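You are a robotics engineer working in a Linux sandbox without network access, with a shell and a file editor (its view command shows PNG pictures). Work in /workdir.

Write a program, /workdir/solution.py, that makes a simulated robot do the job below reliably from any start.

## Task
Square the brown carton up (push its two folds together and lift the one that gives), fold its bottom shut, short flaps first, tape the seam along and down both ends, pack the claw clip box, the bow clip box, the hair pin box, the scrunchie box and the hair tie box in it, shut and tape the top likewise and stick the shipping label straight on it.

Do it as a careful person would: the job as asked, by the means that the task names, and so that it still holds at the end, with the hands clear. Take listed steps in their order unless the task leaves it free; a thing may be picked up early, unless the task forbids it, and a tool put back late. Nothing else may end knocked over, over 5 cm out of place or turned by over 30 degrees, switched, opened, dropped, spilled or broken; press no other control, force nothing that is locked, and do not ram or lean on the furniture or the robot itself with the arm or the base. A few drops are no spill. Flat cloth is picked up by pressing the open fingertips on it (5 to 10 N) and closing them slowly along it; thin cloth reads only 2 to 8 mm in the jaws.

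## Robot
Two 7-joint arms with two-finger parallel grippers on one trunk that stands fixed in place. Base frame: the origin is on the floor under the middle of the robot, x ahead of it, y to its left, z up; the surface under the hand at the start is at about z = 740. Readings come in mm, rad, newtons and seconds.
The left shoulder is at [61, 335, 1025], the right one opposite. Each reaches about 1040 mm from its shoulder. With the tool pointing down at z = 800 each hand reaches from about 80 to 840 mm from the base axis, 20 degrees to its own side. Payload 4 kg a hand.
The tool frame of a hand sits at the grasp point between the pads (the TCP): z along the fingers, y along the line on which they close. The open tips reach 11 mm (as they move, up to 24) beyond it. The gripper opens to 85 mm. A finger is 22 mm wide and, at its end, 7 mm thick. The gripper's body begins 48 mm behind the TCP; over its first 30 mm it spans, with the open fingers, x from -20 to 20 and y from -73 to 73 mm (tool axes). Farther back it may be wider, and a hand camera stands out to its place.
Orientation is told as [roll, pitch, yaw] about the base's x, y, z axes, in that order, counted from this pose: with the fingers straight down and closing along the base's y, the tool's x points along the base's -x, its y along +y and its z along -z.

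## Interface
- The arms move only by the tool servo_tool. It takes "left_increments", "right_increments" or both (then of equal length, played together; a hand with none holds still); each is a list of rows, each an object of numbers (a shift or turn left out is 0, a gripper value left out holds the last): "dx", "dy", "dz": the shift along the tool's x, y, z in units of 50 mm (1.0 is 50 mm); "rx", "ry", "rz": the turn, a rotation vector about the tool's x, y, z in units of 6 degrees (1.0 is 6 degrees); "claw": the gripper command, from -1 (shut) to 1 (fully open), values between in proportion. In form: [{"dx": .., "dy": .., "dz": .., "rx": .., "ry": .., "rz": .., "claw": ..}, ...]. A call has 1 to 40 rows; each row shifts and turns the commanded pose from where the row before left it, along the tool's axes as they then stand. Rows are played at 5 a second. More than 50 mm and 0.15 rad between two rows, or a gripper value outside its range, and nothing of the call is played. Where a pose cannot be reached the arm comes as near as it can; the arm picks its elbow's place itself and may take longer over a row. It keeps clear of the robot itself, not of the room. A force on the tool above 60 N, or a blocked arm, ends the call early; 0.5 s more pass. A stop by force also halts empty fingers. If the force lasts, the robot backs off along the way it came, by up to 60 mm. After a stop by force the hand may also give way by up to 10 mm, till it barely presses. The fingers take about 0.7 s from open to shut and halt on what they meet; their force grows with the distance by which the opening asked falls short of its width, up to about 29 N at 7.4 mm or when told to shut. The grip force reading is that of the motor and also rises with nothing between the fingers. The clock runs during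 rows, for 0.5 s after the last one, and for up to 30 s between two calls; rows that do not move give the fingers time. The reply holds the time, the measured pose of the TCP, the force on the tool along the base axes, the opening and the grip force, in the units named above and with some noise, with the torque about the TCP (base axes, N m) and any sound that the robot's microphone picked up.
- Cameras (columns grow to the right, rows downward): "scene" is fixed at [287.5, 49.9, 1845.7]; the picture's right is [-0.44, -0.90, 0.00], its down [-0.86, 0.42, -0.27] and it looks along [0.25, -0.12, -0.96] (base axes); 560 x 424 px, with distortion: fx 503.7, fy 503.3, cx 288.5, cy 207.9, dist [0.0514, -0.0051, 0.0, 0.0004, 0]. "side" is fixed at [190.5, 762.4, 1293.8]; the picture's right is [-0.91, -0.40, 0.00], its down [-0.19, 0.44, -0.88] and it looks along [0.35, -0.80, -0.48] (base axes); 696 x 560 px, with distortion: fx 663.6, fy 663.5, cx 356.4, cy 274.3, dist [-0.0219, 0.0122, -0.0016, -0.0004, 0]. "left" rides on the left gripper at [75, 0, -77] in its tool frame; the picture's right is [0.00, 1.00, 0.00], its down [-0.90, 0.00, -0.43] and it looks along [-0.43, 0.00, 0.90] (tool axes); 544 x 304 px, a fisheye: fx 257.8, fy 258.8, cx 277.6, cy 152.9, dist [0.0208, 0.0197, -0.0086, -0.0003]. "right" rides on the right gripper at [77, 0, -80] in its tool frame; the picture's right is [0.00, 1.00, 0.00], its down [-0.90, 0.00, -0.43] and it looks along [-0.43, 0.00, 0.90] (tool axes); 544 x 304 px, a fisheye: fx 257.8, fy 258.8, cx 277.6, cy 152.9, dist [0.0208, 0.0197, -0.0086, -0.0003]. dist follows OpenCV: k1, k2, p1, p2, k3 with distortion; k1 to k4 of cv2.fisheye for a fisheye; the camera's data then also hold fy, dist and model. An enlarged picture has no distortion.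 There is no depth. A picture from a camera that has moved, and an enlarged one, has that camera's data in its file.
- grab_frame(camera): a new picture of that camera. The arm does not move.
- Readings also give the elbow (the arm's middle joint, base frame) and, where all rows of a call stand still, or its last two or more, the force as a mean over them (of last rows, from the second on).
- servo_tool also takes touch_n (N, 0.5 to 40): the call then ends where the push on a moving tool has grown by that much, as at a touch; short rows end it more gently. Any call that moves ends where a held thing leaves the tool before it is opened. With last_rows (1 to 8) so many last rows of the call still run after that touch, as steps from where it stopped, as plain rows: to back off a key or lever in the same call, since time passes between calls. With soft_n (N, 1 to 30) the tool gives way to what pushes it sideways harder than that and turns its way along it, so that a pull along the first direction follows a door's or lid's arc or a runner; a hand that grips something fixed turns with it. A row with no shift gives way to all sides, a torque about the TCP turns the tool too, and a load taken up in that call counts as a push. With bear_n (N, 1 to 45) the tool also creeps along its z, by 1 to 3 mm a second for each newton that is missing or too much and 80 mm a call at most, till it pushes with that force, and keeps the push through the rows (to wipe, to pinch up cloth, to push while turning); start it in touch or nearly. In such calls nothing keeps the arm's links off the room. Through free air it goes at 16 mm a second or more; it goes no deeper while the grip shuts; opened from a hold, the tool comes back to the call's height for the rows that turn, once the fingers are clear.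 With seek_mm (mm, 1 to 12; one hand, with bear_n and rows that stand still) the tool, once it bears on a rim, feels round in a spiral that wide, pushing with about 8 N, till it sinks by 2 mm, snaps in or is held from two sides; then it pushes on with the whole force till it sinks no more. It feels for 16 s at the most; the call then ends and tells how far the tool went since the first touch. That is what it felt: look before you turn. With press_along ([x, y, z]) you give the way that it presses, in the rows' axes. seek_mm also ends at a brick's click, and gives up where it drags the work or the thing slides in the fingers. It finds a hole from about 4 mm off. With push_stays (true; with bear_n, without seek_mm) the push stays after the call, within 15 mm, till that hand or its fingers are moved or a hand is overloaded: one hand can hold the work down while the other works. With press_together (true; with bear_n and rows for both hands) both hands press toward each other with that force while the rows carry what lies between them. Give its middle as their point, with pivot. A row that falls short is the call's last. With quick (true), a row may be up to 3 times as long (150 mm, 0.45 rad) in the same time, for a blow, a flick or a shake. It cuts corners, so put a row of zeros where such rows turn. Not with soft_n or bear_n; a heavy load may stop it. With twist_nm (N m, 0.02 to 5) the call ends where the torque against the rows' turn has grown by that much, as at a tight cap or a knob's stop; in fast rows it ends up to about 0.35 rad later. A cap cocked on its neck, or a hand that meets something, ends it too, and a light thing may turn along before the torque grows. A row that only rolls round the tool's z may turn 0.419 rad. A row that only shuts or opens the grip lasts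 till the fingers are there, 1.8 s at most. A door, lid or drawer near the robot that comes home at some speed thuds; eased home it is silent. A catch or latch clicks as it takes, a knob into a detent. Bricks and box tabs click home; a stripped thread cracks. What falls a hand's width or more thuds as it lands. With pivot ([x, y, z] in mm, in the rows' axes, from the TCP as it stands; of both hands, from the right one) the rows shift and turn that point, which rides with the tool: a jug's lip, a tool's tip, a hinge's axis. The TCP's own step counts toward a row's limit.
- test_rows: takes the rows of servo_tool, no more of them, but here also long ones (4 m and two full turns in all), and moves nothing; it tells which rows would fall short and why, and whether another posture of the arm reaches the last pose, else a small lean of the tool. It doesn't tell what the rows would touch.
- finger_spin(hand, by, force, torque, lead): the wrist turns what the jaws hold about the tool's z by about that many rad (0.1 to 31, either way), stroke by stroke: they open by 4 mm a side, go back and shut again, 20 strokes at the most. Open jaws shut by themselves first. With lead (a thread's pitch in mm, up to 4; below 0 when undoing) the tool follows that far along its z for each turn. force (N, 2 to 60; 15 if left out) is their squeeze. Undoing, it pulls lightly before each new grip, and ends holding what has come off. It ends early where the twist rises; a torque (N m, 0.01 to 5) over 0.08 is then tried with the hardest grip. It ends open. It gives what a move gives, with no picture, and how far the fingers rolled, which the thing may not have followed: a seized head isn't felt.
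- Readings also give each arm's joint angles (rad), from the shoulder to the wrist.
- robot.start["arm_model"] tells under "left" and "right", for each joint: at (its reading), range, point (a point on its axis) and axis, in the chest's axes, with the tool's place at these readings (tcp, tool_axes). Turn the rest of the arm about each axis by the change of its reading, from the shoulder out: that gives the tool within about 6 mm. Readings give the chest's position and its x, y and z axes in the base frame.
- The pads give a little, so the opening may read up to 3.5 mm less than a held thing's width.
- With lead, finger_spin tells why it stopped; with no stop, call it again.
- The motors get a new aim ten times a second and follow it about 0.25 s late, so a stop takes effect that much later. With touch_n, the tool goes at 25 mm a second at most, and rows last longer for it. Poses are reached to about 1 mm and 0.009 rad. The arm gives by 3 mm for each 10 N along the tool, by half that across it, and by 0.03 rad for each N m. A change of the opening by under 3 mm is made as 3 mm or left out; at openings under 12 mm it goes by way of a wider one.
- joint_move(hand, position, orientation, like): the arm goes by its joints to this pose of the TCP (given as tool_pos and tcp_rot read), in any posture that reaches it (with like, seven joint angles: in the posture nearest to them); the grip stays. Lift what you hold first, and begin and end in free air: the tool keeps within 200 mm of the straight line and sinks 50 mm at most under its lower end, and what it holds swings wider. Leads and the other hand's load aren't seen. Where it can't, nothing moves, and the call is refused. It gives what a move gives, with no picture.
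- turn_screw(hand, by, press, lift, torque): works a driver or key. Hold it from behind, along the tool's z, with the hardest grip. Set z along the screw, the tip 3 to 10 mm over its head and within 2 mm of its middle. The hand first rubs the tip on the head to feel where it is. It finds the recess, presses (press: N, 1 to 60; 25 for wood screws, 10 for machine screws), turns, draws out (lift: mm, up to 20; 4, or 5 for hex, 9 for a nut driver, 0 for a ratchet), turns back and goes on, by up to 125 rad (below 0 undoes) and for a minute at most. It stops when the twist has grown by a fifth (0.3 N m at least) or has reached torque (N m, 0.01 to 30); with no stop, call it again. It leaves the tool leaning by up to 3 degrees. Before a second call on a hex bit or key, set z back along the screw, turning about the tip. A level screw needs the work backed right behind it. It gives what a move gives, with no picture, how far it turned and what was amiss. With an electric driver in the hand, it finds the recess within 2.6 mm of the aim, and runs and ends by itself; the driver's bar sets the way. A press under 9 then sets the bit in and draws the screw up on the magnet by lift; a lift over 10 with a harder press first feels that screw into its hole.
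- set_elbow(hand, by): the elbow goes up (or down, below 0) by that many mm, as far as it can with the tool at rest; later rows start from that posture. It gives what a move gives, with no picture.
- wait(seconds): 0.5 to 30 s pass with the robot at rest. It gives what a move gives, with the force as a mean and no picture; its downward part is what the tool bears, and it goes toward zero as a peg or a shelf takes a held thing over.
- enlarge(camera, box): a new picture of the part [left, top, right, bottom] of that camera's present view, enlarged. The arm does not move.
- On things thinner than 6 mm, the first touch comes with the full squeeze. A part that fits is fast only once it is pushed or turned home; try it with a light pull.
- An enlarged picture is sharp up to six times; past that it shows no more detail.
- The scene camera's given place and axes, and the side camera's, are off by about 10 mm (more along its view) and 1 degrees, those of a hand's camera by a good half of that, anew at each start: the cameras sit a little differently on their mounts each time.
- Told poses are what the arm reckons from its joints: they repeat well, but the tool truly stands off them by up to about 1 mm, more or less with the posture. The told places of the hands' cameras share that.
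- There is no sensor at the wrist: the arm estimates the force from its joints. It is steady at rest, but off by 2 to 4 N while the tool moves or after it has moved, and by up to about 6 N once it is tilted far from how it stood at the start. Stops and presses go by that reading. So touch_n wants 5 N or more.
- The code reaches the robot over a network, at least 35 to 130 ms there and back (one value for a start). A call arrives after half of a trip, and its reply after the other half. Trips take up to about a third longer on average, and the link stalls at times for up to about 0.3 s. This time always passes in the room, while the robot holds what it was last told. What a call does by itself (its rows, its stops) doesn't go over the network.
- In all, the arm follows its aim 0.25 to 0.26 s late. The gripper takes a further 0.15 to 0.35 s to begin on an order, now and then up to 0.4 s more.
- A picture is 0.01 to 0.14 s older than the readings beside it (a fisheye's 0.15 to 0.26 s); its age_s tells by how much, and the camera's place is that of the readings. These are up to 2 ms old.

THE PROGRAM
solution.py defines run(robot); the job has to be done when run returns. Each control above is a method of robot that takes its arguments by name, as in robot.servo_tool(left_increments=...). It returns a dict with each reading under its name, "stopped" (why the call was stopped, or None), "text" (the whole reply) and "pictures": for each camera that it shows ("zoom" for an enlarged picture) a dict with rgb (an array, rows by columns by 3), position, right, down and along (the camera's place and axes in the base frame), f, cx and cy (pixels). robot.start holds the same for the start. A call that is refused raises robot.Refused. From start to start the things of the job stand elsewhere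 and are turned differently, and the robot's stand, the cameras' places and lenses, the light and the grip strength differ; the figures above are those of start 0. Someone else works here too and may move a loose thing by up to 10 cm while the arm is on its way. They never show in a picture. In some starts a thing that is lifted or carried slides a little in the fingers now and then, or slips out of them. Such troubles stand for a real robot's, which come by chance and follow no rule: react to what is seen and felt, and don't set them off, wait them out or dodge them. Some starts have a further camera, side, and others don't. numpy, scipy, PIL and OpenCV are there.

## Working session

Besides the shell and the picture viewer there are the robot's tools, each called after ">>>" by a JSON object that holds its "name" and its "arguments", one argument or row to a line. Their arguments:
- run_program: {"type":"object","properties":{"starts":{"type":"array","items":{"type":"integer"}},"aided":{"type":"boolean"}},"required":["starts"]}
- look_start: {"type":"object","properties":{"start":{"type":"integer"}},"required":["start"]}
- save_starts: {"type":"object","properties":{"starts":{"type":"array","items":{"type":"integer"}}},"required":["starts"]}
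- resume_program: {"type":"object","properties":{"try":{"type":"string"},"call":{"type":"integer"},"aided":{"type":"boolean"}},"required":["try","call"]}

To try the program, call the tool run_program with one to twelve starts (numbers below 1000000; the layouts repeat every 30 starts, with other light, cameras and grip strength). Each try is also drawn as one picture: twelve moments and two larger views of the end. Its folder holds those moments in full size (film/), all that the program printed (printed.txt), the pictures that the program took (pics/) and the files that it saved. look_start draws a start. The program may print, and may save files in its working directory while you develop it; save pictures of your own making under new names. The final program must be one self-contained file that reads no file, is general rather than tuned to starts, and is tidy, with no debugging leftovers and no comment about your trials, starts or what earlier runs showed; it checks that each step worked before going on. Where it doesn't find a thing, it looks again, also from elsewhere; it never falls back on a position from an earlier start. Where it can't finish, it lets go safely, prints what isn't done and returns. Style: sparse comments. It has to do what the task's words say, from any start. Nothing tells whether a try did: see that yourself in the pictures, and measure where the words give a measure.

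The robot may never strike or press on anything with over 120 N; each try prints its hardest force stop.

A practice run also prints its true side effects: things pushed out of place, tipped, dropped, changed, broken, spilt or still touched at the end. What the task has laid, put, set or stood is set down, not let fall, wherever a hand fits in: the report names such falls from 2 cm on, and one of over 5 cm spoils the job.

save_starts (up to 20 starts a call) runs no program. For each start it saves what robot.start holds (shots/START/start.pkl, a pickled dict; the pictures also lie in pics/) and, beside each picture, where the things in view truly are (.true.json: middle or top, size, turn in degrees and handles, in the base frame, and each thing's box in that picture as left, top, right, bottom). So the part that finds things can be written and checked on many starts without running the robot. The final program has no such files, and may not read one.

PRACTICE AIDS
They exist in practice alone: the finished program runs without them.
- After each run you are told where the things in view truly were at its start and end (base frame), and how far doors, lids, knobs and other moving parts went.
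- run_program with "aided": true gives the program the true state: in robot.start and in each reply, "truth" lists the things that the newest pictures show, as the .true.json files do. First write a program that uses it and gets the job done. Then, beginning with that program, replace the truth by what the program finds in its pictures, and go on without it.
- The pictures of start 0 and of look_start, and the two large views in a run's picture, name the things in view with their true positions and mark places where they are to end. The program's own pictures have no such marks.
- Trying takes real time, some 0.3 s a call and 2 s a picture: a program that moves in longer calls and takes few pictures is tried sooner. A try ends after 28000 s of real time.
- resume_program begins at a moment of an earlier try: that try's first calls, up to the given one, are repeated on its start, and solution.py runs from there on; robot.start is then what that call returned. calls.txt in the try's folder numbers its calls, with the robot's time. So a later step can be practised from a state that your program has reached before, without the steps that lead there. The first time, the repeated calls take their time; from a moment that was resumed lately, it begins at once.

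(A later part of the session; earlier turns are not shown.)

>>> {"name": "run_program", "arguments": {
  "starts": [627,631,632,634,636,639,640,645,648,651,652,655],
  "aided": false
}}

```text
start 627: the program ran to its end; ended at 1622 s after 819 calls; force stops 0; side effects: none; picture: runs/116_start627/film.png
truly, at the start (base frame, mm): brown carton middle [394.0, -73.0, 742.0], turned -81.0 degrees; claw clip box middle [359.0, -456.0, 761.0], turned 13.0 degrees; brown carton inside top [355.0, -79.0, 818.0], turned -81.0 degrees; bow clip box middle [456.0, -439.0, 757.0], turned 8.0 degrees; hair pin box middle [368.0, -523.0, 754.0], turned 9.0 degrees; scrunchie box middle [482.0, -540.0, 761.0], turned 15.0 degrees; hair tie box middle [382.0, -586.0, 758.0], turned 12.0 degrees; shipping label middle [436.0, 317.0, 815.0], turned -117.0 degrees; carton leaflet middle [696.0, -183.0, 873.0], turned -84.0 degrees; brown carton front top flap middle [477.0, -59.0, 742.0], turned to 0.0 degrees (shut 90.0, open 0.0); brown carton left top flap middle [468.0, -30.0, 748.0], turned to 0.0 degrees (shut 90.0, open 0.0); brown carton back top flap middle [502.0, -207.0, 751.0], turned to 0.0 degrees (shut 90.0, open 0.0); brown carton left wall middle [390.0, -43.0, 748.0], turned to 2.0 degrees (shut 90.0, open 0.0); brown carton back wall middle [419.0, -220.0, 751.0], turned to 178.0 degrees (shut 90.0, open 0.0); blue tape gun middle [417.0, 138.0, 769.0], turned -3.0 degrees; white order tray middle [419.0, -512.0, 747.0], turned 11.0 degrees
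truly, at the end (base frame, mm): brown carton middle [532.0, -202.0, 788.0], turned -121.0 degrees; claw clip box middle [491.0, -179.0, 761.0], turned 150.0 degrees; brown carton inside top [466.0, -163.0, 748.0], turned -121.0 degrees; bow clip box middle [490.0, -178.0, 790.0], turned 150.0 degrees; hair pin box middle [430.0, -144.0, 757.0], turned -120.0 degrees; scrunchie box middle [428.0, -142.0, 784.0], turned 60.0 degrees; hair tie box middle [466.0, -165.0, 817.0], turned 150.0 degrees; shipping label middle [433.0, -149.0, 835.0], turned -30.0 degrees; brown carton right top flap middle [429.0, -223.0, 828.0], turned to 91.7 degrees (shut 90.0, open 0.0); label feeder middle [466.0, 302.0, 793.0], turned -117.0 degrees; brown carton right wall middle [410.0, -256.0, 787.0], turned to 88.5 degrees (shut 90.0, open 0.0); brown carton front top flap middle [499.0, -183.0, 833.0], turned to 90.1 degrees (shut 90.0, open 0.0); brown carton back top flap middle [431.0, -147.0, 833.0], turned to 90.1 degrees (shut 90.0, open 0.0); white order tray middle [418.0, -515.0, 747.0], turned 10.0 degrees; blue tape gun middle [410.0, 136.0, 769.0], turned -2.0 degrees; brown carton left top flap middle [501.0, -106.0, 828.0], turned to 92.4 degrees (shut 90.0, open 0.0)
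truly, parts that move: brown carton front top flap turns from 90 (shut) to 0 (open) degrees: 0 at the start, -52.8 to 90.2 on the way, 90.1 at the end; brown carton left top flap turns from 90 (shut) to 0 (open) degrees: 0 at the start, 0 to 152.4 on the way, 92.4 at the end; brown carton back top flap turns from 90 (shut) to 0 (open) degrees: 0 at the start, -61.8 to 90.3 on the way, 90.1 at the end; brown carton left wall turns from 90 (shut) to 0 (open) degrees: 2 at the start, 2 to 91.3 on the way, 88.5 at the end; brown carton back wall turns from 90 (shut) to 0 (open) degrees: 178 at the start, 48.1 to 178 on the way, 91.5 at the end; brown carton left bottom flap turns from 90 (shut) to 0 (open) degrees: 0 at the start, 0 to 152.5 on the way, 89.7 at the end; brown carton front bottom flap turns from 90 (shut) to 0 (open) degrees: 0 at the start, 0 to 90.4 on the way, 90 at the end; brown carton back bottom flap turns from 90 (shut) to 0 (open) degrees: 0 at the start, 0 to 90.4 on the way, 90 at the end

start 631: the program ran to its end; ended at 1652 s after 834 calls; force stops 0; side effects: none; picture: runs/116_start631/film.png
truly, at the start (base frame, mm): brown carton middle [383.0, -13.0, 742.0], turned -76.0 degrees; claw clip box middle [395.0, -437.0, 761.0], turned 43.0 degrees; brown carton inside top [345.0, -22.0, 818.0], turned -76.0 degrees; bow clip box middle [470.0, -375.0, 757.0], turned 38.0 degrees; hair pin box middle [436.0, -491.0, 754.0], turned 39.0 degrees; scrunchie box middle [543.0, -449.0, 761.0], turned 45.0 degrees; hair tie box middle [480.0, -538.0, 758.0], turned 42.0 degrees; shipping label middle [467.0, 376.0, 815.0], turned -100.0 degrees; brown carton left wall middle [376.0, 16.0, 748.0], turned to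 2.0 degrees (shut 90.0, open 0.0); brown carton left bottom flap middle [298.0, -3.0, 748.0], turned to 0.0 degrees (shut 90.0, open 0.0); brown carton left top flap middle [454.0, 35.0, 748.0], turned to 0.0 degrees (shut 90.0, open 0.0); brown carton front bottom flap middle [302.0, -33.0, 742.0], turned to 0.0 degrees (shut 90.0, open 0.0); brown carton front top flap middle [464.0, 7.0, 742.0], turned to 0.0 degrees (shut 90.0, open 0.0); white order tray middle [474.0, -456.0, 747.0], turned 41.0 degrees; brown carton back wall middle [419.0, -159.0, 751.0], turned to 178.0 degrees (shut 90.0, open 0.0); blue tape gun middle [414.0, 195.0, 769.0], turned -6.0 degrees
truly, at the end (base frame, mm): brown carton middle [544.0, -165.0, 788.0], turned -121.0 degrees; claw clip box middle [502.0, -144.0, 761.0], turned 149.0 degrees; brown carton inside top [478.0, -126.0, 748.0], turned -121.0 degrees; bow clip box middle [502.0, -144.0, 790.0], turned 149.0 degrees; hair pin box middle [442.0, -108.0, 757.0], turned 59.0 degrees; scrunchie box middle [438.0, -105.0, 784.0], turned 59.0 degrees; hair tie box middle [480.0, -131.0, 817.0], turned 149.0 degrees; shipping label middle [442.0, -114.0, 835.0], turned -30.0 degrees; label feeder middle [501.0, 371.0, 793.0], turned -100.0 degrees; brown carton right top flap middle [441.0, -186.0, 828.0], turned to 91.9 degrees (shut 90.0, open 0.0); blue tape gun middle [410.0, 194.0, 769.0], turned -5.0 degrees; brown carton right wall middle [422.0, -219.0, 787.0], turned to 88.6 degrees (shut 90.0, open 0.0); white order tray middle [475.0, -460.0, 747.0], turned 40.0 degrees; brown carton front top flap middle [511.0, -146.0, 833.0], turned to 90.1 degrees (shut 90.0, open 0.0); brown carton back top flap middle [443.0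, -109.0, 833.0], turned to 90.1 degrees (shut 90.0, open 0.0); brown carton left top flap middle [513.0, -69.0, 829.0], turned to 90.5 degrees (shut 90.0, open 0.0)
truly, parts that move: brown carton left wall turns from 90 (shut) to 0 (open) degrees: 2 at the start, 2 to 90.1 on the way, 88.6 at the end; brown carton left bottom flap turns from 90 (shut) to 0 (open) degrees: 0 at the start, 0 to 143.6 on the way, 89.7 at the end; brown carton left top flap turns from 90 (shut) to 0 (open) degrees: 0 at the start, 0 to 149.4 on the way, 90.5 at the end; brown carton front bottom flap turns from 90 (shut) to 0 (open) degrees: 0 at the start, 0 to 90.3 on the way, 89.9 at the end; brown carton front top flap turns from 90 (shut) to 0 (open) degrees: 0 at the start, -46.4 to 90.2 on the way, 90.1 at the end; brown carton back wall turns from 90 (shut) to 0 (open) degrees: 178 at the start, 47.4 to 178 on the way, 91.4 at the end; brown carton back bottom flap turns from 90 (shut) to 0 (open) degrees: 0 at the start, 0 to 90.3 on the way, 89.9 at the end; brown carton back top flap turns from 90 (shut) to 0 (open) degrees: 0 at the start, -57.8 to 90.2 on the way, 90.1 at the end

start 632: the program ran to its end; ended at 1756 s after 858 calls; force stops 0; side effects: none; picture: runs/116_start632/film.png
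truly, at the start (base frame, mm): brown carton middle [441.0, -56.0, 742.0], turned -131.0 degrees; claw clip box middle [390.0, -412.0, 761.0], turned 58.0 degrees; brown carton inside top [411.0, -30.0, 818.0], turned -131.0 degrees; bow clip box middle [446.0, -331.0, 757.0], turned 53.0 degrees; hair pin box middle [445.0, -453.0, 754.0], turned 54.0 degrees; scrunchie box middle [536.0, -384.0, 761.0], turned 60.0 degrees; hair tie box middle [499.0, -487.0, 758.0], turned 57.0 degrees; shipping label middle [471.0, 407.0, 815.0], turned -112.0 degrees; brown carton left bottom flap middle [400.0, 19.0, 748.0], turned to 0.0 degrees (shut 90.0, open 0.0); brown carton front bottom flap middle [378.0, -1.0, 742.0], turned to 0.0 degrees (shut 90.0, open 0.0); brown carton left wall middle [461.0, -33.0, 748.0], turned to 2.0 degrees (shut 90.0, open 0.0); brown carton back bottom flap middle [280.0, -115.0, 751.0], turned to 0.0 degrees (shut 90.0, open 0.0); white order tray middle [472.0, -408.0, 747.0], turned 56.0 degrees; brown carton left top flap middle [522.0, -85.0, 748.0], turned to 0.0 degrees (shut 90.0, open 0.0); brown carton back wall middle [344.0, -170.0, 751.0], turned to 178.0 degrees (shut 90.0, open 0.0); brown carton front top flap middle [505.0, -110.0, 742.0], turned to 0.0 degrees (shut 90.0, open 0.0)
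truly, at the end (base frame, mm): brown carton middle [535.0, -116.0, 788.0], turned -121.0 degrees; claw clip box middle [492.0, -95.0, 761.0], turned 150.0 degrees; brown carton inside top [469.0, -77.0, 748.0], turned -121.0 degrees; bow clip box middle [496.0, -96.0, 790.0], turned 150.0 degrees; hair pin box middle [433.0, -61.0, 757.0], turned -120.0 degrees; scrunchie box middle [432.0, -60.0, 784.0], turned -30.0 degrees; hair tie box middle [472.0, -83.0, 817.0], turned 150.0 degrees; shipping label middle [432.0, -67.0, 835.0], turned -31.0 degrees; label feeder middle [503.0, 394.0, 793.0], turned -112.0 degrees; blue tape gun middle [418.0, 233.0, 769.0], turned 1.0 degrees; white order tray middle [472.0, -408.0, 747.0], turned 56.0 degrees; brown carton right top flap middle [431.0, -138.0, 828.0], turned to 92.6 degrees (shut 90.0, open 0.0); brown carton right wall middle [413.0, -172.0, 787.0], turned to 87.5 degrees (shut 90.0, open 0.0); brown carton front top flap middle [502.0, -97.0, 833.0], turned to 90.2 degrees (shut 90.0, open 0.0); brown carton back top flap middle [432.0, -63.0, 833.0], turned to 90.2 degrees (shut 90.0, open 0.0); brown carton right bottom flap middle [431.0, -138.0, 746.0], turned to 89.7 degrees (shut 90.0, open 0.0)
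truly, parts that move: brown carton left bottom flap turns from 90 (shut) to 0 (open) degrees: 0 at the start, 0 to 151.1 on the way, 89.7 at the end; brown carton front bottom flap turns from 90 (shut) to 0 (open) degrees: 0 at the start, 0 to 90.4 on the way, 89.9 at the end; brown carton left wall turns from 90 (shut) to 0 (open) degrees: 2 at the start, 2 to 90.8 on the way, 87.5 at the end; brown carton back bottom flap turns from 90 (shut) to 0 (open) degrees: 0 at the start, 0 to 90.3 on the way, 89.9 at the end; brown carton left top flap turns from 90 (shut) to 0 (open) degrees: 0 at the start, 0 to 150.7 on the way, 91.3 at the end; brown carton back wall turns from 90 (shut) to 0 (open) degrees: 178 at the start, 47.8 to 178 on the way, 92.5 at the end; brown carton front top flap turns from 90 (shut) to 0 (open) degrees: 0 at the start, -60.9 to 90.3 on the way, 90.2 at the end; brown carton right bottom flap turns from 90 (shut) to 0 (open) degrees: -0 at the start, -0 to 150.8 on the way, 89.7 at the end

start 634: the program ran to its end; ended at 1665 s after 813 calls; force stops 0; side effects: none; picture: runs/116_start634/film.png
truly, at the start (base frame, mm): brown carton middle [532.0, 1.0, 742.0], turned -103.0 degrees; claw clip box middle [652.0, -396.0, 761.0], turned -5.0 degrees; brown carton inside top [493.0, 10.0, 818.0], turned -103.0 degrees; bow clip box middle [749.0, -410.0, 757.0], turned -10.0 degrees; hair pin box middle [639.0, -463.0, 754.0], turned -9.0 degrees; scrunchie box middle [742.0, -514.0, 761.0], turned -3.0 degrees; hair tie box middle [633.0, -527.0, 758.0], turned -6.0 degrees; shipping label middle [600.0, 380.0, 815.0], turned -110.0 degrees; brown carton left bottom flap middle [460.0, 48.0, 748.0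], turned to 0.0 degrees (shut 90.0, open 0.0); blue tape gun middle [533.0, 207.0, 769.0], turned 0.0 degrees; brown carton front bottom flap middle [450.0, 19.0, 742.0], turned to 0.0 degrees (shut 90.0, open 0.0); brown carton left wall middle [538.0, 30.0, 748.0], turned to 2.0 degrees (shut 90.0, open 0.0); brown carton left top flap middle [616.0, 13.0, 748.0], turned to 0.0 degrees (shut 90.0, open 0.0); brown carton front top flap middle [613.0, -17.0, 742.0], turned to 0.0 degrees (shut 90.0, open 0.0); brown carton back bottom flap middle [417.0, -127.0, 751.0], turned to 0.0 degrees (shut 90.0, open 0.0); brown carton back wall middle [499.0, -145.0, 751.0], turned to 178.0 degrees (shut 90.0, open 0.0)
truly, at the end (base frame, mm): brown carton middle [568.0, -161.0, 787.0], turned -120.0 degrees; claw clip box middle [527.0, -140.0, 761.0], turned 150.0 degrees; brown carton inside top [502.0, -123.0, 748.0], turned -120.0 degrees; bow clip box middle [530.0, -142.0, 790.0], turned 150.0 degrees; hair pin box middle [468.0, -106.0, 757.0], turned -120.0 degrees; scrunchie box middle [465.0, -105.0, 784.0], turned 150.0 degrees; hair tie box middle [505.0, -128.0, 817.0], turned 150.0 degrees; shipping label middle [468.0, -113.0, 835.0], turned -29.0 degrees; brown carton right top flap middle [465.0, -184.0, 827.0], turned to 93.3 degrees (shut 90.0, open 0.0); brown carton right wall middle [447.0, -217.0, 787.0], turned to 88.1 degrees (shut 90.0, open 0.0); blue tape gun middle [529.0, 204.0, 769.0], turned 1.0 degrees; brown carton front top flap middle [535.0, -142.0, 833.0], turned to 90.0 degrees (shut 90.0, open 0.0); label feeder middle [632.0, 368.0, 793.0], turned -110.0 degrees; brown carton back top flap middle [466.0, -107.0, 833.0], turned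 to 90.0 degrees (shut 90.0, open 0.0); brown carton right bottom flap middle [465.0, -184.0, 745.0], turned to 89.7 degrees (shut 90.0, open 0.0); brown carton back wall middle [433.0, -88.0, 787.0], turned to 91.9 degrees (shut 90.0, open 0.0)
truly, parts that move: brown carton left bottom flap turns from 90 (shut) to 0 (open) degrees: 0 at the start, 0 to 144.7 on the way, 89.7 at the end; brown carton front bottom flap turns from 90 (shut) to 0 (open) degrees: 0 at the start, 0 to 90.3 on the way, 90 at the end; brown carton left wall turns from 90 (shut) to 0 (open) degrees: 2 at the start, 2 to 91 on the way, 88.1 at the end; brown carton left top flap turns from 90 (shut) to 0 (open) degrees: 0 at the start, 0 to 152.3 on the way, 92.3 at the end; brown carton front top flap turns from 90 (shut) to 0 (open) degrees: 0 at the start, -50.4 to 90.1 on the way, 90 at the end; brown carton back bottom flap turns from 90 (shut) to 0 (open) degrees: 0 at the start, 0 to 90.2 on the way, 90 at the end; brown carton back wall turns from 90 (shut) to 0 (open) degrees: 178 at the start, 47.9 to 178 on the way, 91.9 at the end; brown carton right bottom flap turns from 90 (shut) to 0 (open) degrees: -0 at the start, -0 to 158.8 on the way, 89.7 at the end

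start 636: the program ran to its end; ended at 1655 s after 819 calls; force stops 0; side effects: none; picture: runs/116_start636/film.png
truly, at the start (base frame, mm): brown carton middle [460.0, 4.0, 742.0], turned -62.0 degrees; claw clip box middle [459.0, -417.0, 761.0], turned 47.0 degrees; brown carton inside top [425.0, -14.0, 818.0], turned -62.0 degrees; bow clip box middle [529.0, -349.0, 757.0], turned 42.0 degrees; hair pin box middle [504.0, -468.0, 754.0], turned 43.0 degrees; scrunchie box middle [607.0, -418.0, 761.0], turned 49.0 degrees; hair tie box middle [551.0, -512.0, 758.0], turned 46.0 degrees; shipping label middle [502.0, 393.0, 815.0], turned -65.0 degrees; brown carton left top flap middle [517.0, 68.0, 748.0], turned to 0.0 degrees (shut 90.0, open 0.0); brown carton front top flap middle [535.0, 43.0, 742.0], turned to 0.0 degrees (shut 90.0, open 0.0); brown carton left wall middle [446.0, 31.0, 748.0], turned to 2.0 degrees (shut 90.0, open 0.0); blue tape gun middle [440.0, 233.0, 769.0], turned 4.0 degrees; carton leaflet middle [773.0, 50.0, 873.0], turned -86.0 degrees; brown carton left bottom flap middle [376.0, -6.0, 748.0], turned to 0.0 degrees (shut 90.0, open 0.0); brown carton back top flap middle [604.0, -90.0, 751.0], turned to 0.0 degrees (shut 90.0, open 0.0); brown carton front bottom flap middle [386.0, -35.0, 742.0], turned to 0.0 degrees (shut 90.0, open 0.0)
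truly, at the end (base frame, mm): brown carton middle [553.0, -89.0, 788.0], turned -121.0 degrees; brown carton inside top [487.0, -50.0, 748.0], turned -121.0 degrees; bow clip box middle [513.0, -69.0, 790.0], turned 150.0 degrees; scrunchie box middle [447.0, -31.0, 784.0], turned 60.0 degrees; shipping label middle [454.0, -38.0, 835.0], turned -31.0 degrees; blue tape gun middle [435.0, 231.0, 769.0], turned 4.0 degrees; label feeder middle [533.0, 407.0, 793.0], turned -65.0 degrees; white order tray middle [539.0, -430.0, 747.0], turned 45.0 degrees; brown carton right top flap middle [450.0, -111.0, 828.0], turned to 92.2 degrees (shut 90.0, open 0.0); brown carton right wall middle [431.0, -145.0, 787.0], turned to 87.6 degrees (shut 90.0, open 0.0); brown carton left top flap middle [522.0, 6.0, 829.0], turned to 90.9 degrees (shut 90.0, open 0.0); brown carton front top flap middle [520.0, -70.0, 833.0], turned to 90.0 degrees (shut 90.0, open 0.0); brown carton left wall middle [540.0, 40.0, 787.0], turned to 87.6 degrees (shut 90.0, open 0.0)
truly, parts that move: brown carton left top flap turns from 90 (shut) to 0 (open) degrees: 0 at the start, 0 to 150.4 on the way, 90.9 at the end; brown carton front top flap turns from 90 (shut) to 0 (open) degrees: 0 at the start, -53.4 to 90.2 on the way, 90 at the end; brown carton left wall turns from 90 (shut) to 0 (open) degrees: 2 at the start, 2 to 91.8 on the way, 87.6 at the end; brown carton left bottom flap turns from 90 (shut) to 0 (open) degrees: 0 at the start, 0 to 157.3 on the way, 89.7 at the end; brown carton back top flap turns from 90 (shut) to 0 (open) degrees: 0 at the start, -58.3 to 90.1 on the way, 90 at the end; brown carton front bottom flap turns from 90 (shut) to 0 (open) degrees: 0 at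 the start, 0 to 90.3 on the way, 89.9 at the end; brown carton back bottom flap turns from 90 (shut) to 0 (open) degrees: 0 at the start, 0 to 90.3 on the way, 89.9 at the end; brown carton back wall turns from 90 (shut) to 0 (open) degrees: 178 at the start, 47.7 to 178 on the way, 92.4 at the end

start 639: the program ran to its end; ended at 1724 s after 848 calls; force stops 0; side effects: none; picture: runs/116_start639/film.png
truly, at the start (base frame, mm): brown carton middle [488.0, 5.0, 742.0], turned -91.0 degrees; claw clip box middle [539.0, -319.0, 761.0], turned -9.0 degrees; brown carton inside top [449.0, 5.0, 818.0], turned -91.0 degrees; bow clip box middle [635.0, -339.0, 757.0], turned -14.0 degrees; hair pin box middle [522.0, -385.0, 754.0], turned -13.0 degrees; scrunchie box middle [621.0, -443.0, 761.0], turned -7.0 degrees; hair tie box middle [512.0, -448.0, 758.0], turned -10.0 degrees; shipping label middle [480.0, 457.0, 815.0], turned -100.0 degrees; white order tray middle [574.0, -393.0, 747.0], turned -11.0 degrees; brown carton left wall middle [489.0, 35.0, 748.0], turned to 2.0 degrees (shut 90.0, open 0.0); brown carton left bottom flap middle [409.0, 36.0, 748.0], turned to 0.0 degrees (shut 90.0, open 0.0); brown carton front bottom flap middle [405.0, 6.0, 742.0], turned to 0.0 degrees (shut 90.0, open 0.0); brown carton left top flap middle [569.0, 33.0, 748.0], turned to 0.0 degrees (shut 90.0, open 0.0); brown carton front top flap middle [572.0, 3.0, 742.0], turned to 0.0 degrees (shut 90.0, open 0.0); brown carton right wall middle [485.0, -175.0, 744.0], turned to 2.0 degrees (shut 90.0, open 0.0); brown carton right top flap middle [565.0, -177.0, 744.0], turned to -0.0 degrees (shut 90.0, open 0.0)
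truly, at the end (base frame, mm): brown carton middle [558.0, -93.0, 788.0], turned -132.0 degrees; claw clip box middle [521.0, -63.0, 761.0], turned 138.0 degrees; brown carton inside top [502.0, -42.0, 748.0], turned -132.0 degrees; bow clip box middle [525.0, -64.0, 790.0], turned 139.0 degrees; hair pin box middle [473.0, -17.0, 757.0], turned 48.0 degrees; scrunchie box middle [469.0, -15.0, 784.0], turned 48.0 degrees; hair tie box middle [507.0, -48.0, 817.0], turned 138.0 degrees; shipping label middle [471.0, -23.0, 835.0], turned -40.0 degrees; blue tape gun middle [448.0, 284.0, 769.0], turned -2.0 degrees; label feeder middle [513.0, 451.0, 793.0], turned -100.0 degrees; white order tray middle [574.0, -393.0, 747.0], turned -11.0 degrees; brown carton right top flap middle [452.0, -94.0, 828.0], turned to 92.4 degrees (shut 90.0, open 0.0); brown carton right wall middle [428.0, -123.0, 787.0], turned to 87.5 degrees (shut 90.0, open 0.0); brown carton front top flap middle [530.0, -67.0, 833.0], turned to 90.1 degrees (shut 90.0, open 0.0); brown carton left top flap middle [547.0, 6.0, 828.0], turned to 91.9 degrees (shut 90.0, open 0.0); brown carton back top flap middle [469.0, -20.0, 833.0], turned to 90.1 degrees (shut 90.0, open 0.0)
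truly, parts that move: brown carton left wall turns from 90 (shut) to 0 (open) degrees: 2 at the start, 2 to 90.2 on the way, 87.5 at the end; brown carton left bottom flap turns from 90 (shut) to 0 (open) degrees: 0 at the start, 0 to 148.4 on the way, 89.7 at the end; brown carton front bottom flap turns from 90 (shut) to 0 (open) degrees: 0 at the start, 0 to 90.3 on the way, 90 at the end; brown carton left top flap turns from 90 (shut) to 0 (open) degrees: 0 at the start, 0 to 151.6 on the way, 91.9 at the end; brown carton front top flap turns from 90 (shut) to 0 (open) degrees: 0 at the start, -52.8 to 90.3 on the way, 90.1 at the end; brown carton right wall turns from 90 (shut) to 0 (open) degrees: 2 at the start, 2 to 132.8 on the way, 87.5 at the end; brown carton right top flap turns from 90 (shut) to 0 (open) degrees: -0 at the start, -0 to 152.5 on the way, 92.4 at the end; brown carton back wall turns from 90 (shut) to 0 (open) degrees: 178 at the start, 47.2 to 178 on the way, 92.5 at the end

start 640: the program ran to its end; ended at 1721 s after 850 calls; force stops 0; side effects: none; picture: runs/116_start640/film.png
truly, at the start (base frame, mm): brown carton middle [471.0, 47.0, 742.0], turned -99.0 degrees; claw clip box middle [464.0, -434.0, 761.0], turned 78.0 degrees; brown carton inside top [432.0, 54.0, 818.0], turned -99.0 degrees; bow clip box middle [489.0, -339.0, 757.0], turned 73.0 degrees; hair pin box middle [529.0, -454.0, 754.0], turned 74.0 degrees; scrunchie box middle [591.0, -358.0, 761.0], turned 80.0 degrees; hair tie box middle [591.0, -467.0, 758.0], turned 77.0 degrees; shipping label middle [502.0, 423.0, 815.0], turned -105.0 degrees; white order tray middle [539.0, -403.0, 747.0], turned 76.0 degrees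; brown carton left top flap middle [555.0, 64.0, 748.0], turned to 0.0 degrees (shut 90.0, open 0.0); brown carton left wall middle [476.0, 77.0, 748.0], turned to 2.0 degrees (shut 90.0, open 0.0); brown carton front top flap middle [554.0, 34.0, 742.0], turned to 0.0 degrees (shut 90.0, open 0.0); blue tape gun middle [486.0, 242.0, 769.0], turned 0.0 degrees; brown carton left bottom flap middle [397.0, 90.0, 748.0], turned to 0.0 degrees (shut 90.0, open 0.0); brown carton front bottom flap middle [389.0, 61.0, 742.0], turned to 0.0 degrees (shut 90.0, open 0.0); carton leaflet middle [793.0, 9.0, 873.0], turned -96.0 degrees
truly, at the end (base frame, mm): brown carton middle [546.0, -112.0, 788.0], turned -136.0 degrees; claw clip box middle [508.0, -80.0, 761.0], turned 134.0 degrees; brown carton inside top [493.0, -57.0, 748.0], turned -136.0 degrees; bow clip box middle [509.0, -80.0, 790.0], turned 134.0 degrees; hair pin box middle [462.0, -30.0, 757.0], turned 44.0 degrees; scrunchie box middle [461.0, -27.0, 784.0], turned -46.0 degrees; hair tie box middle [497.0, -65.0, 817.0], turned 134.0 degrees; shipping label middle [464.0, -38.0, 835.0], turned -45.0 degrees; label feeder middle [535.0, 414.0, 793.0], turned -105.0 degrees; blue tape gun middle [487.0, 242.0, 769.0], turned 1.0 degrees; white order tray middle [539.0, -403.0, 747.0], turned 76.0 degrees; brown carton right top flap middle [440.0, -105.0, 827.0], turned to 92.8 degrees (shut 90.0, open 0.0); brown carton right wall middle [414.0, -133.0, 787.0], turned to 87.5 degrees (shut 90.0, open 0.0); brown carton front top flap middle [520.0, -84.0, 833.0], turned to 90.2 degrees (shut 90.0, open 0.0)
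truly, parts that move: brown carton left top flap turns from 90 (shut) to 0 (open) degrees: 0 at the start, 0 to 151.3 on the way, 91.7 at the end; brown carton left wall turns from 90 (shut) to 0 (open) degrees: 2 at the start, 2 to 90.7 on the way, 87.5 at the end; brown carton front top flap turns from 90 (shut) to 0 (open) degrees: 0 at the start, -59.2 to 90.3 on the way, 90.2 at the end; brown carton left bottom flap turns from 90 (shut) to 0 (open) degrees: 0 at the start, 0 to 150.2 on the way, 89.7 at the end; brown carton front bottom flap turns from 90 (shut) to 0 (open) degrees: 0 at the start, 0 to 90.3 on the way, 89.9 at the end; brown carton back top flap turns from 90 (shut) to 0 (open) degrees: 0 at the start, -53.8 to 90.3 on the way, 90.2 at the end; brown carton right top flap turns from 90 (shut) to 0 (open) degrees: -0 at the start, -0 to 153.1 on the way, 92.8 at the end; brown carton back wall turns from 90 (shut) to 0 (open) degrees: 178 at the start, 47.9 to 178 on the way, 92.5 at the end

start 645: the program ran to its end; ended at 1693 s after 855 calls; force stops 0; side effects: none; picture: runs/116_start645/film.png
truly, at the start (base frame, mm): brown carton middle [444.0, -99.0, 742.0], turned -100.0 degrees; claw clip box middle [323.0, -484.0, 761.0], turned 43.0 degrees; brown carton inside top [405.0, -92.0, 818.0], turned -100.0 degrees; bow clip box middle [399.0, -421.0, 757.0], turned 38.0 degrees; hair pin box middle [364.0, -538.0, 754.0], turned 39.0 degrees; scrunchie box middle [471.0, -497.0, 761.0], turned 45.0 degrees; hair tie box middle [407.0, -585.0, 758.0], turned 42.0 degrees; shipping label middle [437.0, 361.0, 815.0], turned -93.0 degrees; white order tray middle [402.0, -503.0, 747.0], turned 41.0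 degrees; brown carton left wall middle [449.0, -69.0, 748.0], turned to 2.0 degrees (shut 90.0, open 0.0); brown carton right wall middle [414.0, -277.0, 744.0], turned to 2.0 degrees (shut 90.0, open 0.0); brown carton right bottom flap middle [336.0, -263.0, 744.0], turned to -0.0 degrees (shut 90.0, open 0.0); brown carton left top flap middle [528.0, -82.0, 748.0], turned to 0.0 degrees (shut 90.0, open 0.0); brown carton left bottom flap middle [371.0, -56.0, 748.0], turned to 0.0 degrees (shut 90.0, open 0.0); brown carton front top flap middle [527.0, -113.0, 742.0], turned to 0.0 degrees (shut 90.0, open 0.0); brown carton front bottom flap middle [362.0, -85.0, 742.0], turned to 0.0 degrees (shut 90.0, open 0.0)
truly, at the end (base frame, mm): brown carton middle [548.0, -154.0, 788.0], turned -120.0 degrees; claw clip box middle [503.0, -132.0, 761.0], turned 150.0 degrees; brown carton inside top [481.0, -116.0, 748.0], turned -120.0 degrees; bow clip box middle [506.0, -134.0, 790.0], turned 150.0 degrees; hair pin box middle [444.0, -99.0, 757.0], turned 60.0 degrees; scrunchie box middle [439.0, -97.0, 784.0], turned 60.0 degrees; hair tie box middle [483.0, -121.0, 817.0], turned 150.0 degrees; shipping label middle [447.0, -105.0, 835.0], turned -30.0 degrees; label feeder middle [471.0, 360.0, 793.0], turned -93.0 degrees; brown carton right top flap middle [444.0, -177.0, 828.0], turned to 92.4 degrees (shut 90.0, open 0.0); blue tape gun middle [418.0, 200.0, 769.0], turned 10.0 degrees; brown carton right wall middle [426.0, -211.0, 787.0], turned to 87.6 degrees (shut 90.0, open 0.0); white order tray middle [403.0, -507.0, 747.0], turned 40.0 degrees; brown carton front top flap middle [515.0, -135.0, 833.0], turned to 90.0 degrees (shut 90.0,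 open 0.0); brown carton back top flap middle [445.0, -102.0, 833.0], turned to 90.1 degrees (shut 90.0, open 0.0); brown carton right bottom flap middle [444.0, -177.0, 745.0], turned to 89.7 degrees (shut 90.0, open 0.0)
truly, parts that move: brown carton left wall turns from 90 (shut) to 0 (open) degrees: 2 at the start, 2 to 91.2 on the way, 87.6 at the end; brown carton right wall turns from 90 (shut) to 0 (open) degrees: 2 at the start, 2 to 132.4 on the way, 87.6 at the end; brown carton right bottom flap turns from 90 (shut) to 0 (open) degrees: -0 at the start, -0 to 154.1 on the way, 89.7 at the end; brown carton left top flap turns from 90 (shut) to 0 (open) degrees: 0 at the start, 0 to 152.8 on the way, 92.6 at the end; brown carton left bottom flap turns from 90 (shut) to 0 (open) degrees: 0 at the start, 0 to 148.1 on the way, 89.7 at the end; brown carton front top flap turns from 90 (shut) to 0 (open) degrees: 0 at the start, -50.6 to 90.1 on the way, 90 at the end; brown carton front bottom flap turns from 90 (shut) to 0 (open) degrees: 0 at the start, 0 to 90.3 on the way, 90 at the end; brown carton back wall turns from 90 (shut) to 0 (open) degrees: 178 at the start, 47.6 to 178 on the way, 92.4 at the end

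start 648: the program ran to its end; ended at 1696 s after 825 calls; force stops 0; side effects: none; picture: runs/116_start648/film.png
truly, at the start (base frame, mm): claw clip box middle [463.0, -416.0, 761.0], turned 88.0 degrees; brown carton inside top [584.0, 105.0, 818.0], turned -127.0 degrees; bow clip box middle [471.0, -318.0, 757.0], turned 83.0 degrees; hair pin box middle [530.0, -424.0, 754.0], turned 84.0 degrees; scrunchie box middle [575.0, -319.0, 761.0], turned 90.0 degrees; hair tie box middle [594.0, -426.0, 758.0], turned 87.0 degrees; shipping label middle [604.0, 439.0, 815.0], turned -98.0 degrees; white order tray middle [532.0, -372.0, 747.0], turned 86.0 degrees; brown carton back bottom flap middle [458.0, 12.0, 751.0], turned to 0.0 degrees (shut 90.0, open 0.0); brown carton front bottom flap middle [549.0, 132.0, 742.0], turned to 0.0 degrees (shut 90.0, open 0.0); brown carton right bottom flap middle [443.0, -14.0, 744.0], turned to -0.0 degrees (shut 90.0, open 0.0); brown carton left bottom flap middle [571.0, 153.0, 748.0], turned to 0.0 degrees (shut 90.0, open 0.0); brown carton back wall middle [525.0, -38.0, 751.0], turned to 178.0 degrees (shut 90.0, open 0.0); brown carton right wall middle [507.0, -63.0, 744.0], turned to 2.0 degrees (shut 90.0, open 0.0); brown carton left wall middle [634.0, 105.0, 748.0], turned to 2.0 degrees (shut 90.0, open 0.0); brown carton right top flap middle [571.0, -111.0, 744.0], turned to -0.0 degrees (shut 90.0, open 0.0)
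truly, at the end (base frame, mm): brown carton middle [563.0, -90.0, 788.0], turned -137.0 degrees; claw clip box middle [529.0, -57.0, 761.0], turned 134.0 degrees; brown carton inside top [510.0, -34.0, 748.0], turned -137.0 degrees; bow clip box middle [532.0, -59.0, 790.0], turned 133.0 degrees; hair pin box middle [479.0, -7.0, 757.0], turned 44.0 degrees; scrunchie box middle [478.0, -3.0, 784.0], turned 133.0 degrees; hair tie box middle [511.0, -38.0, 817.0], turned -47.0 degrees; shipping label middle [481.0, -13.0, 835.0], turned -47.0 degrees; blue tape gun middle [548.0, 282.0, 769.0], turned 0.0 degrees; white order tray middle [532.0, -372.0, 747.0], turned 86.0 degrees; brown carton right top flap middle [458.0, -81.0, 827.0], turned to 93.1 degrees (shut 90.0, open 0.0); label feeder middle [638.0, 434.0, 793.0], turned -98.0 degrees; brown carton right wall middle [431.0, -108.0, 787.0], turned to 88.6 degrees (shut 90.0, open 0.0); brown carton front top flap middle [537.0, -62.0, 833.0], turned to 90.1 degrees (shut 90.0, open 0.0); brown carton back top flap middle [481.0, -8.0, 833.0], turned to 90.1 degrees (shut 90.0, open 0.0); brown carton left top flap middle [560.0, 11.0, 829.0], turned to 90.8 degrees (shut 90.0, open 0.0)
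truly, parts that move: brown carton back bottom flap turns from 90 (shut) to 0 (open) degrees: 0 at the start, 0 to 90.3 on the way, 89.9 at the end; brown carton front bottom flap turns from 90 (shut) to 0 (open) degrees: 0 at the start, 0 to 90.3 on the way, 89.9 at the end; brown carton right bottom flap turns from 90 (shut) to 0 (open) degrees: -0 at the start, -0 to 143.5 on the way, 89.7 at the end; brown carton left bottom flap turns from 90 (shut) to 0 (open) degrees: 0 at the start, 0 to 160.4 on the way, 89.7 at the end; brown carton back wall turns from 90 (shut) to 0 (open) degrees: 178 at the start, 48 to 178 on the way, 91.4 at the end; brown carton right wall turns from 90 (shut) to 0 (open) degrees: 2 at the start, 2 to 132 on the way, 88.6 at the end; brown carton left wall turns from 90 (shut) to 0 (open) degrees: 2 at the start, 2 to 90.8 on the way, 88.6 at the end; brown carton right top flap turns from 90 (shut) to 0 (open) degrees: -0 at the start, -0 to 153.6 on the way, 93.1 at the end
spread_long_flaps: a long flap does not stay open
tape_seam: stopped in row 7 (left hand): the held thing left the tool; the commanded pose is now the measured one

start 651: the program ran to its end; ended at 1604 s after 800 calls; force stops 0; side effects: none; picture: runs/116_start651/film.png
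truly, at the start (base frame, mm): brown carton middle [444.0, -20.0, 742.0], turned -58.0 degrees; claw clip box middle [395.0, -479.0, 761.0], turned 140.0 degrees; brown carton inside top [411.0, -42.0, 818.0], turned -58.0 degrees; bow clip box middle [324.0, -412.0, 757.0], turned 135.0 degrees; hair pin box middle [444.0, -432.0, 754.0], turned 136.0 degrees; scrunchie box middle [389.0, -331.0, 761.0], turned 142.0 degrees; hair tie box middle [485.0, -383.0, 758.0], turned 139.0 degrees; shipping label middle [451.0, 472.0, 815.0], turned -84.0 degrees; white order tray middle [404.0, -398.0, 747.0], turned 138.0 degrees; brown carton left wall middle [428.0, 5.0, 748.0], turned to 2.0 degrees (shut 90.0, open 0.0); brown carton left bottom flap middle [361.0, -38.0, 748.0], turned to 0.0 degrees (shut 90.0, open 0.0); brown carton front bottom flap middle [373.0, -65.0, 742.0], turned to 0.0 degrees (shut 90.0, open 0.0); brown carton left top flap middle [496.0, 48.0, 748.0], turned to 0.0 degrees (shut 90.0, open 0.0); brown carton front top flap middle [515.0, 25.0, 742.0], turned to 0.0 degrees (shut 90.0, open 0.0); brown carton back bottom flap middle [454.0, -192.0, 751.0], turned to 0.0 degrees (shut 90.0, open 0.0); brown carton back wall middle [525.0, -147.0, 751.0], turned to 178.0 degrees (shut 90.0, open 0.0)
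truly, at the end (base frame, mm): brown carton middle [561.0, -80.0, 787.0], turned -124.0 degrees; claw clip box middle [524.0, -52.0, 761.0], turned 147.0 degrees; brown carton inside top [497.0, -38.0, 748.0], turned -124.0 degrees; bow clip box middle [525.0, -53.0, 790.0], turned 146.0 degrees; hair pin box middle [465.0, -15.0, 757.0], turned 57.0 degrees; scrunchie box middle [463.0, -12.0, 784.0], turned 146.0 degrees; hair tie box middle [507.0, -41.0, 817.0], turned 146.0 degrees; shipping label middle [465.0, -20.0, 835.0], turned -33.0 degrees; blue tape gun middle [386.0, 316.0, 769.0], turned -10.0 degrees; label feeder middle [484.0, 475.0, 793.0], turned -84.0 degrees; white order tray middle [404.0, -398.0, 747.0], turned 138.0 degrees; brown carton right top flap middle [460.0, -95.0, 828.0], turned to 92.3 degrees (shut 90.0, open 0.0); brown carton right wall middle [438.0, -126.0, 787.0], turned to 90.3 degrees (shut 90.0, open 0.0); brown carton left top flap middle [535.0, 20.0, 829.0], turned to 90.3 degrees (shut 90.0, open 0.0); brown carton front top flap middle [529.0, -59.0, 833.0], turned to 90.0 degrees (shut 90.0, open 0.0); brown carton back top flap middle [465.0, -15.0, 833.0], turned to 90.0 degrees (shut 90.0, open 0.0)
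truly, parts that move: brown carton left wall turns from 90 (shut) to 0 (open) degrees: 2 at the start, 2 to 91.1 on the way, 90.3 at the end; brown carton left bottom flap turns from 90 (shut) to 0 (open) degrees: 0 at the start, 0 to 148.4 on the way, 89.7 at the end; brown carton front bottom flap turns from 90 (shut) to 0 (open) degrees: 0 at the start, 0 to 90.3 on the way, 90 at the end; brown carton left top flap turns from 90 (shut) to 0 (open) degrees: 0 at the start, 0 to 149.1 on the way, 90.3 at the end; brown carton front top flap turns from 90 (shut) to 0 (open) degrees: 0 at the start, -52 to 90.1 on the way, 90 at the end; brown carton back bottom flap turns from 90 (shut) to 0 (open) degrees: 0 at the start, 0 to 90 on the way, 90 at the end; brown carton back wall turns from 90 (shut) to 0 (open) degrees: 178 at the start, 47.5 to 178 on the way, 89.7 at the end; brown carton back top flap turns from 90 (shut) to 0 (open) degrees: 0 at the start, -59.3 to 90.1 on the way, 90 at the end

start 652: the program ran to its end; ended at 1851 s after 955 calls; force stops 0; side effects: none; picture: runs/116_start652/film.png
truly, at the start (base frame, mm): claw clip box middle [409.0, -443.0, 761.0], turned 86.0 degrees; brown carton inside top [483.0, -24.0, 818.0], turned -88.0 degrees; bow clip box middle [421.0, -345.0, 757.0], turned 81.0 degrees; hair pin box middle [476.0, -453.0, 754.0], turned 82.0 degrees; scrunchie box middle [525.0, -350.0, 761.0], turned 88.0 degrees; hair tie box middle [540.0, -458.0, 758.0], turned 85.0 degrees; shipping label middle [577.0, 378.0, 815.0], turned -125.0 degrees; white order tray middle [479.0, -401.0, 747.0], turned 84.0 degrees; brown carton right wall middle [529.0, -203.0, 744.0], turned to 2.0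 degrees (shut 90.0, open 0.0); brown carton right bottom flap middle [449.0, -205.0, 744.0], turned to -0.0 degrees (shut 90.0, open 0.0); brown carton back wall middle [528.0, -172.0, 751.0], turned to 178.0 degrees (shut 90.0, open 0.0); brown carton back bottom flap middle [444.0, -175.0, 751.0], turned to 0.0 degrees (shut 90.0, open 0.0); brown carton back top flap middle [611.0, -170.0, 751.0], turned to 0.0 degrees (shut 90.0, open 0.0); brown carton left wall middle [522.0, 7.0, 748.0], turned to 2.0 degrees (shut 90.0, open 0.0); brown carton left top flap middle [602.0, 10.0, 748.0], turned to 0.0 degrees (shut 90.0, open 0.0); blue tape gun middle [516.0, 177.0, 769.0], turned -1.0 degrees
truly, at the end (base frame, mm): brown carton middle [553.0, -122.0, 788.0], turned -128.0 degrees; claw clip box middle [512.0, -95.0, 761.0], turned 142.0 degrees; brown carton inside top [492.0, -75.0, 748.0], turned -128.0 degrees; shipping label middle [462.0, -59.0, 835.0], turned -37.0 degrees; white order tray middle [479.0, -401.0, 747.0], turned 84.0 degrees; label feeder middle [605.0, 359.0, 793.0], turned -125.0 degrees; blue tape gun middle [516.0, 195.0, 769.0], turned -8.0 degrees; brown carton right top flap middle [447.0, -131.0, 828.0], turned to 92.5 degrees (shut 90.0, open 0.0); brown carton right wall middle [425.0, -161.0, 787.0], turned to 87.7 degrees (shut 90.0, open 0.0); brown carton front top flap middle [523.0, -99.0, 833.0], turned to 90.2 degrees (shut 90.0, open 0.0); brown carton back top flap middle [458.0, -56.0, 833.0], turned to 90.2 degrees (shut 90.0, open 0.0)
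truly, parts that move: brown carton right wall turns from 90 (shut) to 0 (open) degrees: 2 at the start, 2 to 132.7 on the way, 87.7 at the end; brown carton right bottom flap turns from 90 (shut) to 0 (open) degrees: -0 at the start, -0 to 152.1 on the way, 89.7 at the end; brown carton back wall turns from 90 (shut) to 0 (open) degrees: 178 at the start, 47.3 to 178 on the way, 92.3 at the end; brown carton back bottom flap turns from 90 (shut) to 0 (open) degrees: 0 at the start, 0 to 90.4 on the way, 89.9 at the end; brown carton back top flap turns from 90 (shut) to 0 (open) degrees: 0 at the start, -60.8 to 90.3 on the way, 90.2 at the end; brown carton left wall turns from 90 (shut) to 0 (open) degrees: 2 at the start, 2 to 91.1 on the way, 87.7 at the end; brown carton left top flap turns from 90 (shut) to 0 (open) degrees: 0 at the start, 0 to 152.1 on the way, 92.2 at the end; brown carton front top flap turns from 90 (shut) to 0 (open) degrees: 0 at the start, -51.6 to 90.3 on the way, 90.2 at the end
square_up: a finger met something beside the fold
square_up: a finger met something beside the fold
square_up: a finger met something beside the fold
square_up: a finger met something beside the fold
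pack: stopped in row 14 (right hand): the arm was blocked (upper arm on something outside); the commanded pose is now the measured one
pack: the scrunchie box is not in the carton
pack: the scrunchie box is not where it was

start 655: the program ran to its end; ended at 1654 s after 819 calls; force stops 0; side effects: none; picture: runs/116_start655/film.png
truly, at the start (base frame, mm): brown carton middle [538.0, -64.0, 742.0], turned -62.0 degrees; claw clip box middle [738.0, -459.0, 761.0], turned -73.0 degrees; brown carton inside top [503.0, -82.0, 818.0], turned -62.0 degrees; bow clip box middle [761.0, -554.0, 757.0], turned -78.0 degrees; hair pin box middle [671.0, -472.0, 754.0], turned -77.0 degrees; scrunchie box middle [662.0, -586.0, 761.0], turned -71.0 degrees; hair tie box middle [610.0, -490.0, 758.0], turned -74.0 degrees; shipping label middle [575.0, 288.0, 815.0], turned -102.0 degrees; brown carton left bottom flap middle [453.0, -74.0, 748.0], turned to 0.0 degrees (shut 90.0, open 0.0); brown carton left wall middle [524.0, -37.0, 748.0], turned to 2.0 degrees (shut 90.0, open 0.0); brown carton front bottom flap middle [464.0, -103.0, 742.0], turned to 0.0 degrees (shut 90.0, open 0.0); white order tray middle [687.0, -522.0, 747.0], turned -75.0 degrees; blue tape gun middle [567.0, 136.0, 769.0], turned 0.0 degrees; brown carton left top flap middle [594.0, 0.0, 748.0], turned to 0.0 degrees (shut 90.0, open 0.0); brown carton back bottom flap middle [534.0, -235.0, 751.0], turned to 0.0 degrees (shut 90.0, open 0.0); brown carton front top flap middle [612.0, -24.0, 742.0], turned to 0.0 degrees (shut 90.0, open 0.0)
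truly, at the end (base frame, mm): brown carton middle [542.0, -193.0, 787.0], turned -120.0 degrees; claw clip box middle [498.0, -171.0, 760.0], turned -30.0 degrees; brown carton inside top [476.0, -154.0, 748.0], turned -120.0 degrees; bow clip box middle [499.0, -171.0, 790.0], turned -30.0 degrees; hair pin box middle [441.0, -138.0, 757.0], turned -120.0 degrees; scrunchie box middle [437.0, -136.0, 784.0], turned -31.0 degrees; hair tie box middle [483.0, -162.0, 817.0], turned -30.0 degrees; shipping label middle [441.0, -140.0, 837.0], turned -29.0 degrees; brown carton right top flap middle [440.0, -214.0, 827.0], turned to 92.7 degrees (shut 90.0, open 0.0); brown carton right wall middle [421.0, -247.0, 787.0], turned to 89.1 degrees (shut 90.0, open 0.0); brown carton front top flap middle [509.0, -174.0, 835.0], turned to 87.7 degrees (shut 90.0, open 0.0); brown carton back top flap middle [441.0, -137.0, 835.0], turned to 87.2 degrees (shut 90.0, open 0.0); label feeder middle [608.0, 281.0, 793.0], turned -102.0 degrees; brown carton left top flap middle [510.0, -96.0, 828.0], turned to 91.8 degrees (shut 90.0, open 0.0); blue tape gun middle [565.0, 135.0, 769.0], turned 0.0 degrees; brown carton back wall middle [408.0, -117.0, 787.0], turned to 90.9 degrees (shut 90.0, open 0.0)
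truly, parts that move: brown carton left bottom flap turns from 90 (shut) to 0 (open) degrees: 0 at the start, 0 to 158.4 on the way, 89.7 at the end; brown carton left wall turns from 90 (shut) to 0 (open) degrees: 2 at the start, 2 to 91.2 on the way, 89.1 at the end; brown carton front bottom flap turns from 90 (shut) to 0 (open) degrees: 0 at the start, 0 to 90.3 on the way, 90 at the end; brown carton left top flap turns from 90 (shut) to 0 (open) degrees: 0 at the start, 0 to 151.5 on the way, 91.8 at the end; brown carton back bottom flap turns from 90 (shut) to 0 (open) degrees: 0 at the start, 0 to 90.3 on the way, 90 at the end; brown carton front top flap turns from 90 (shut) to 0 (open) degrees: 0 at the start, -59.9 to 87.8 on the way, 87.7 at the end; brown carton back wall turns from 90 (shut) to 0 (open) degrees: 178 at the start, 47.3 to 178 on the way, 90.9 at the end; brown carton back top flap turns from 90 (shut) to 0 (open) degrees: 0 at the start, -52.9 to 87.2 on the way, 87.2 at the end
```

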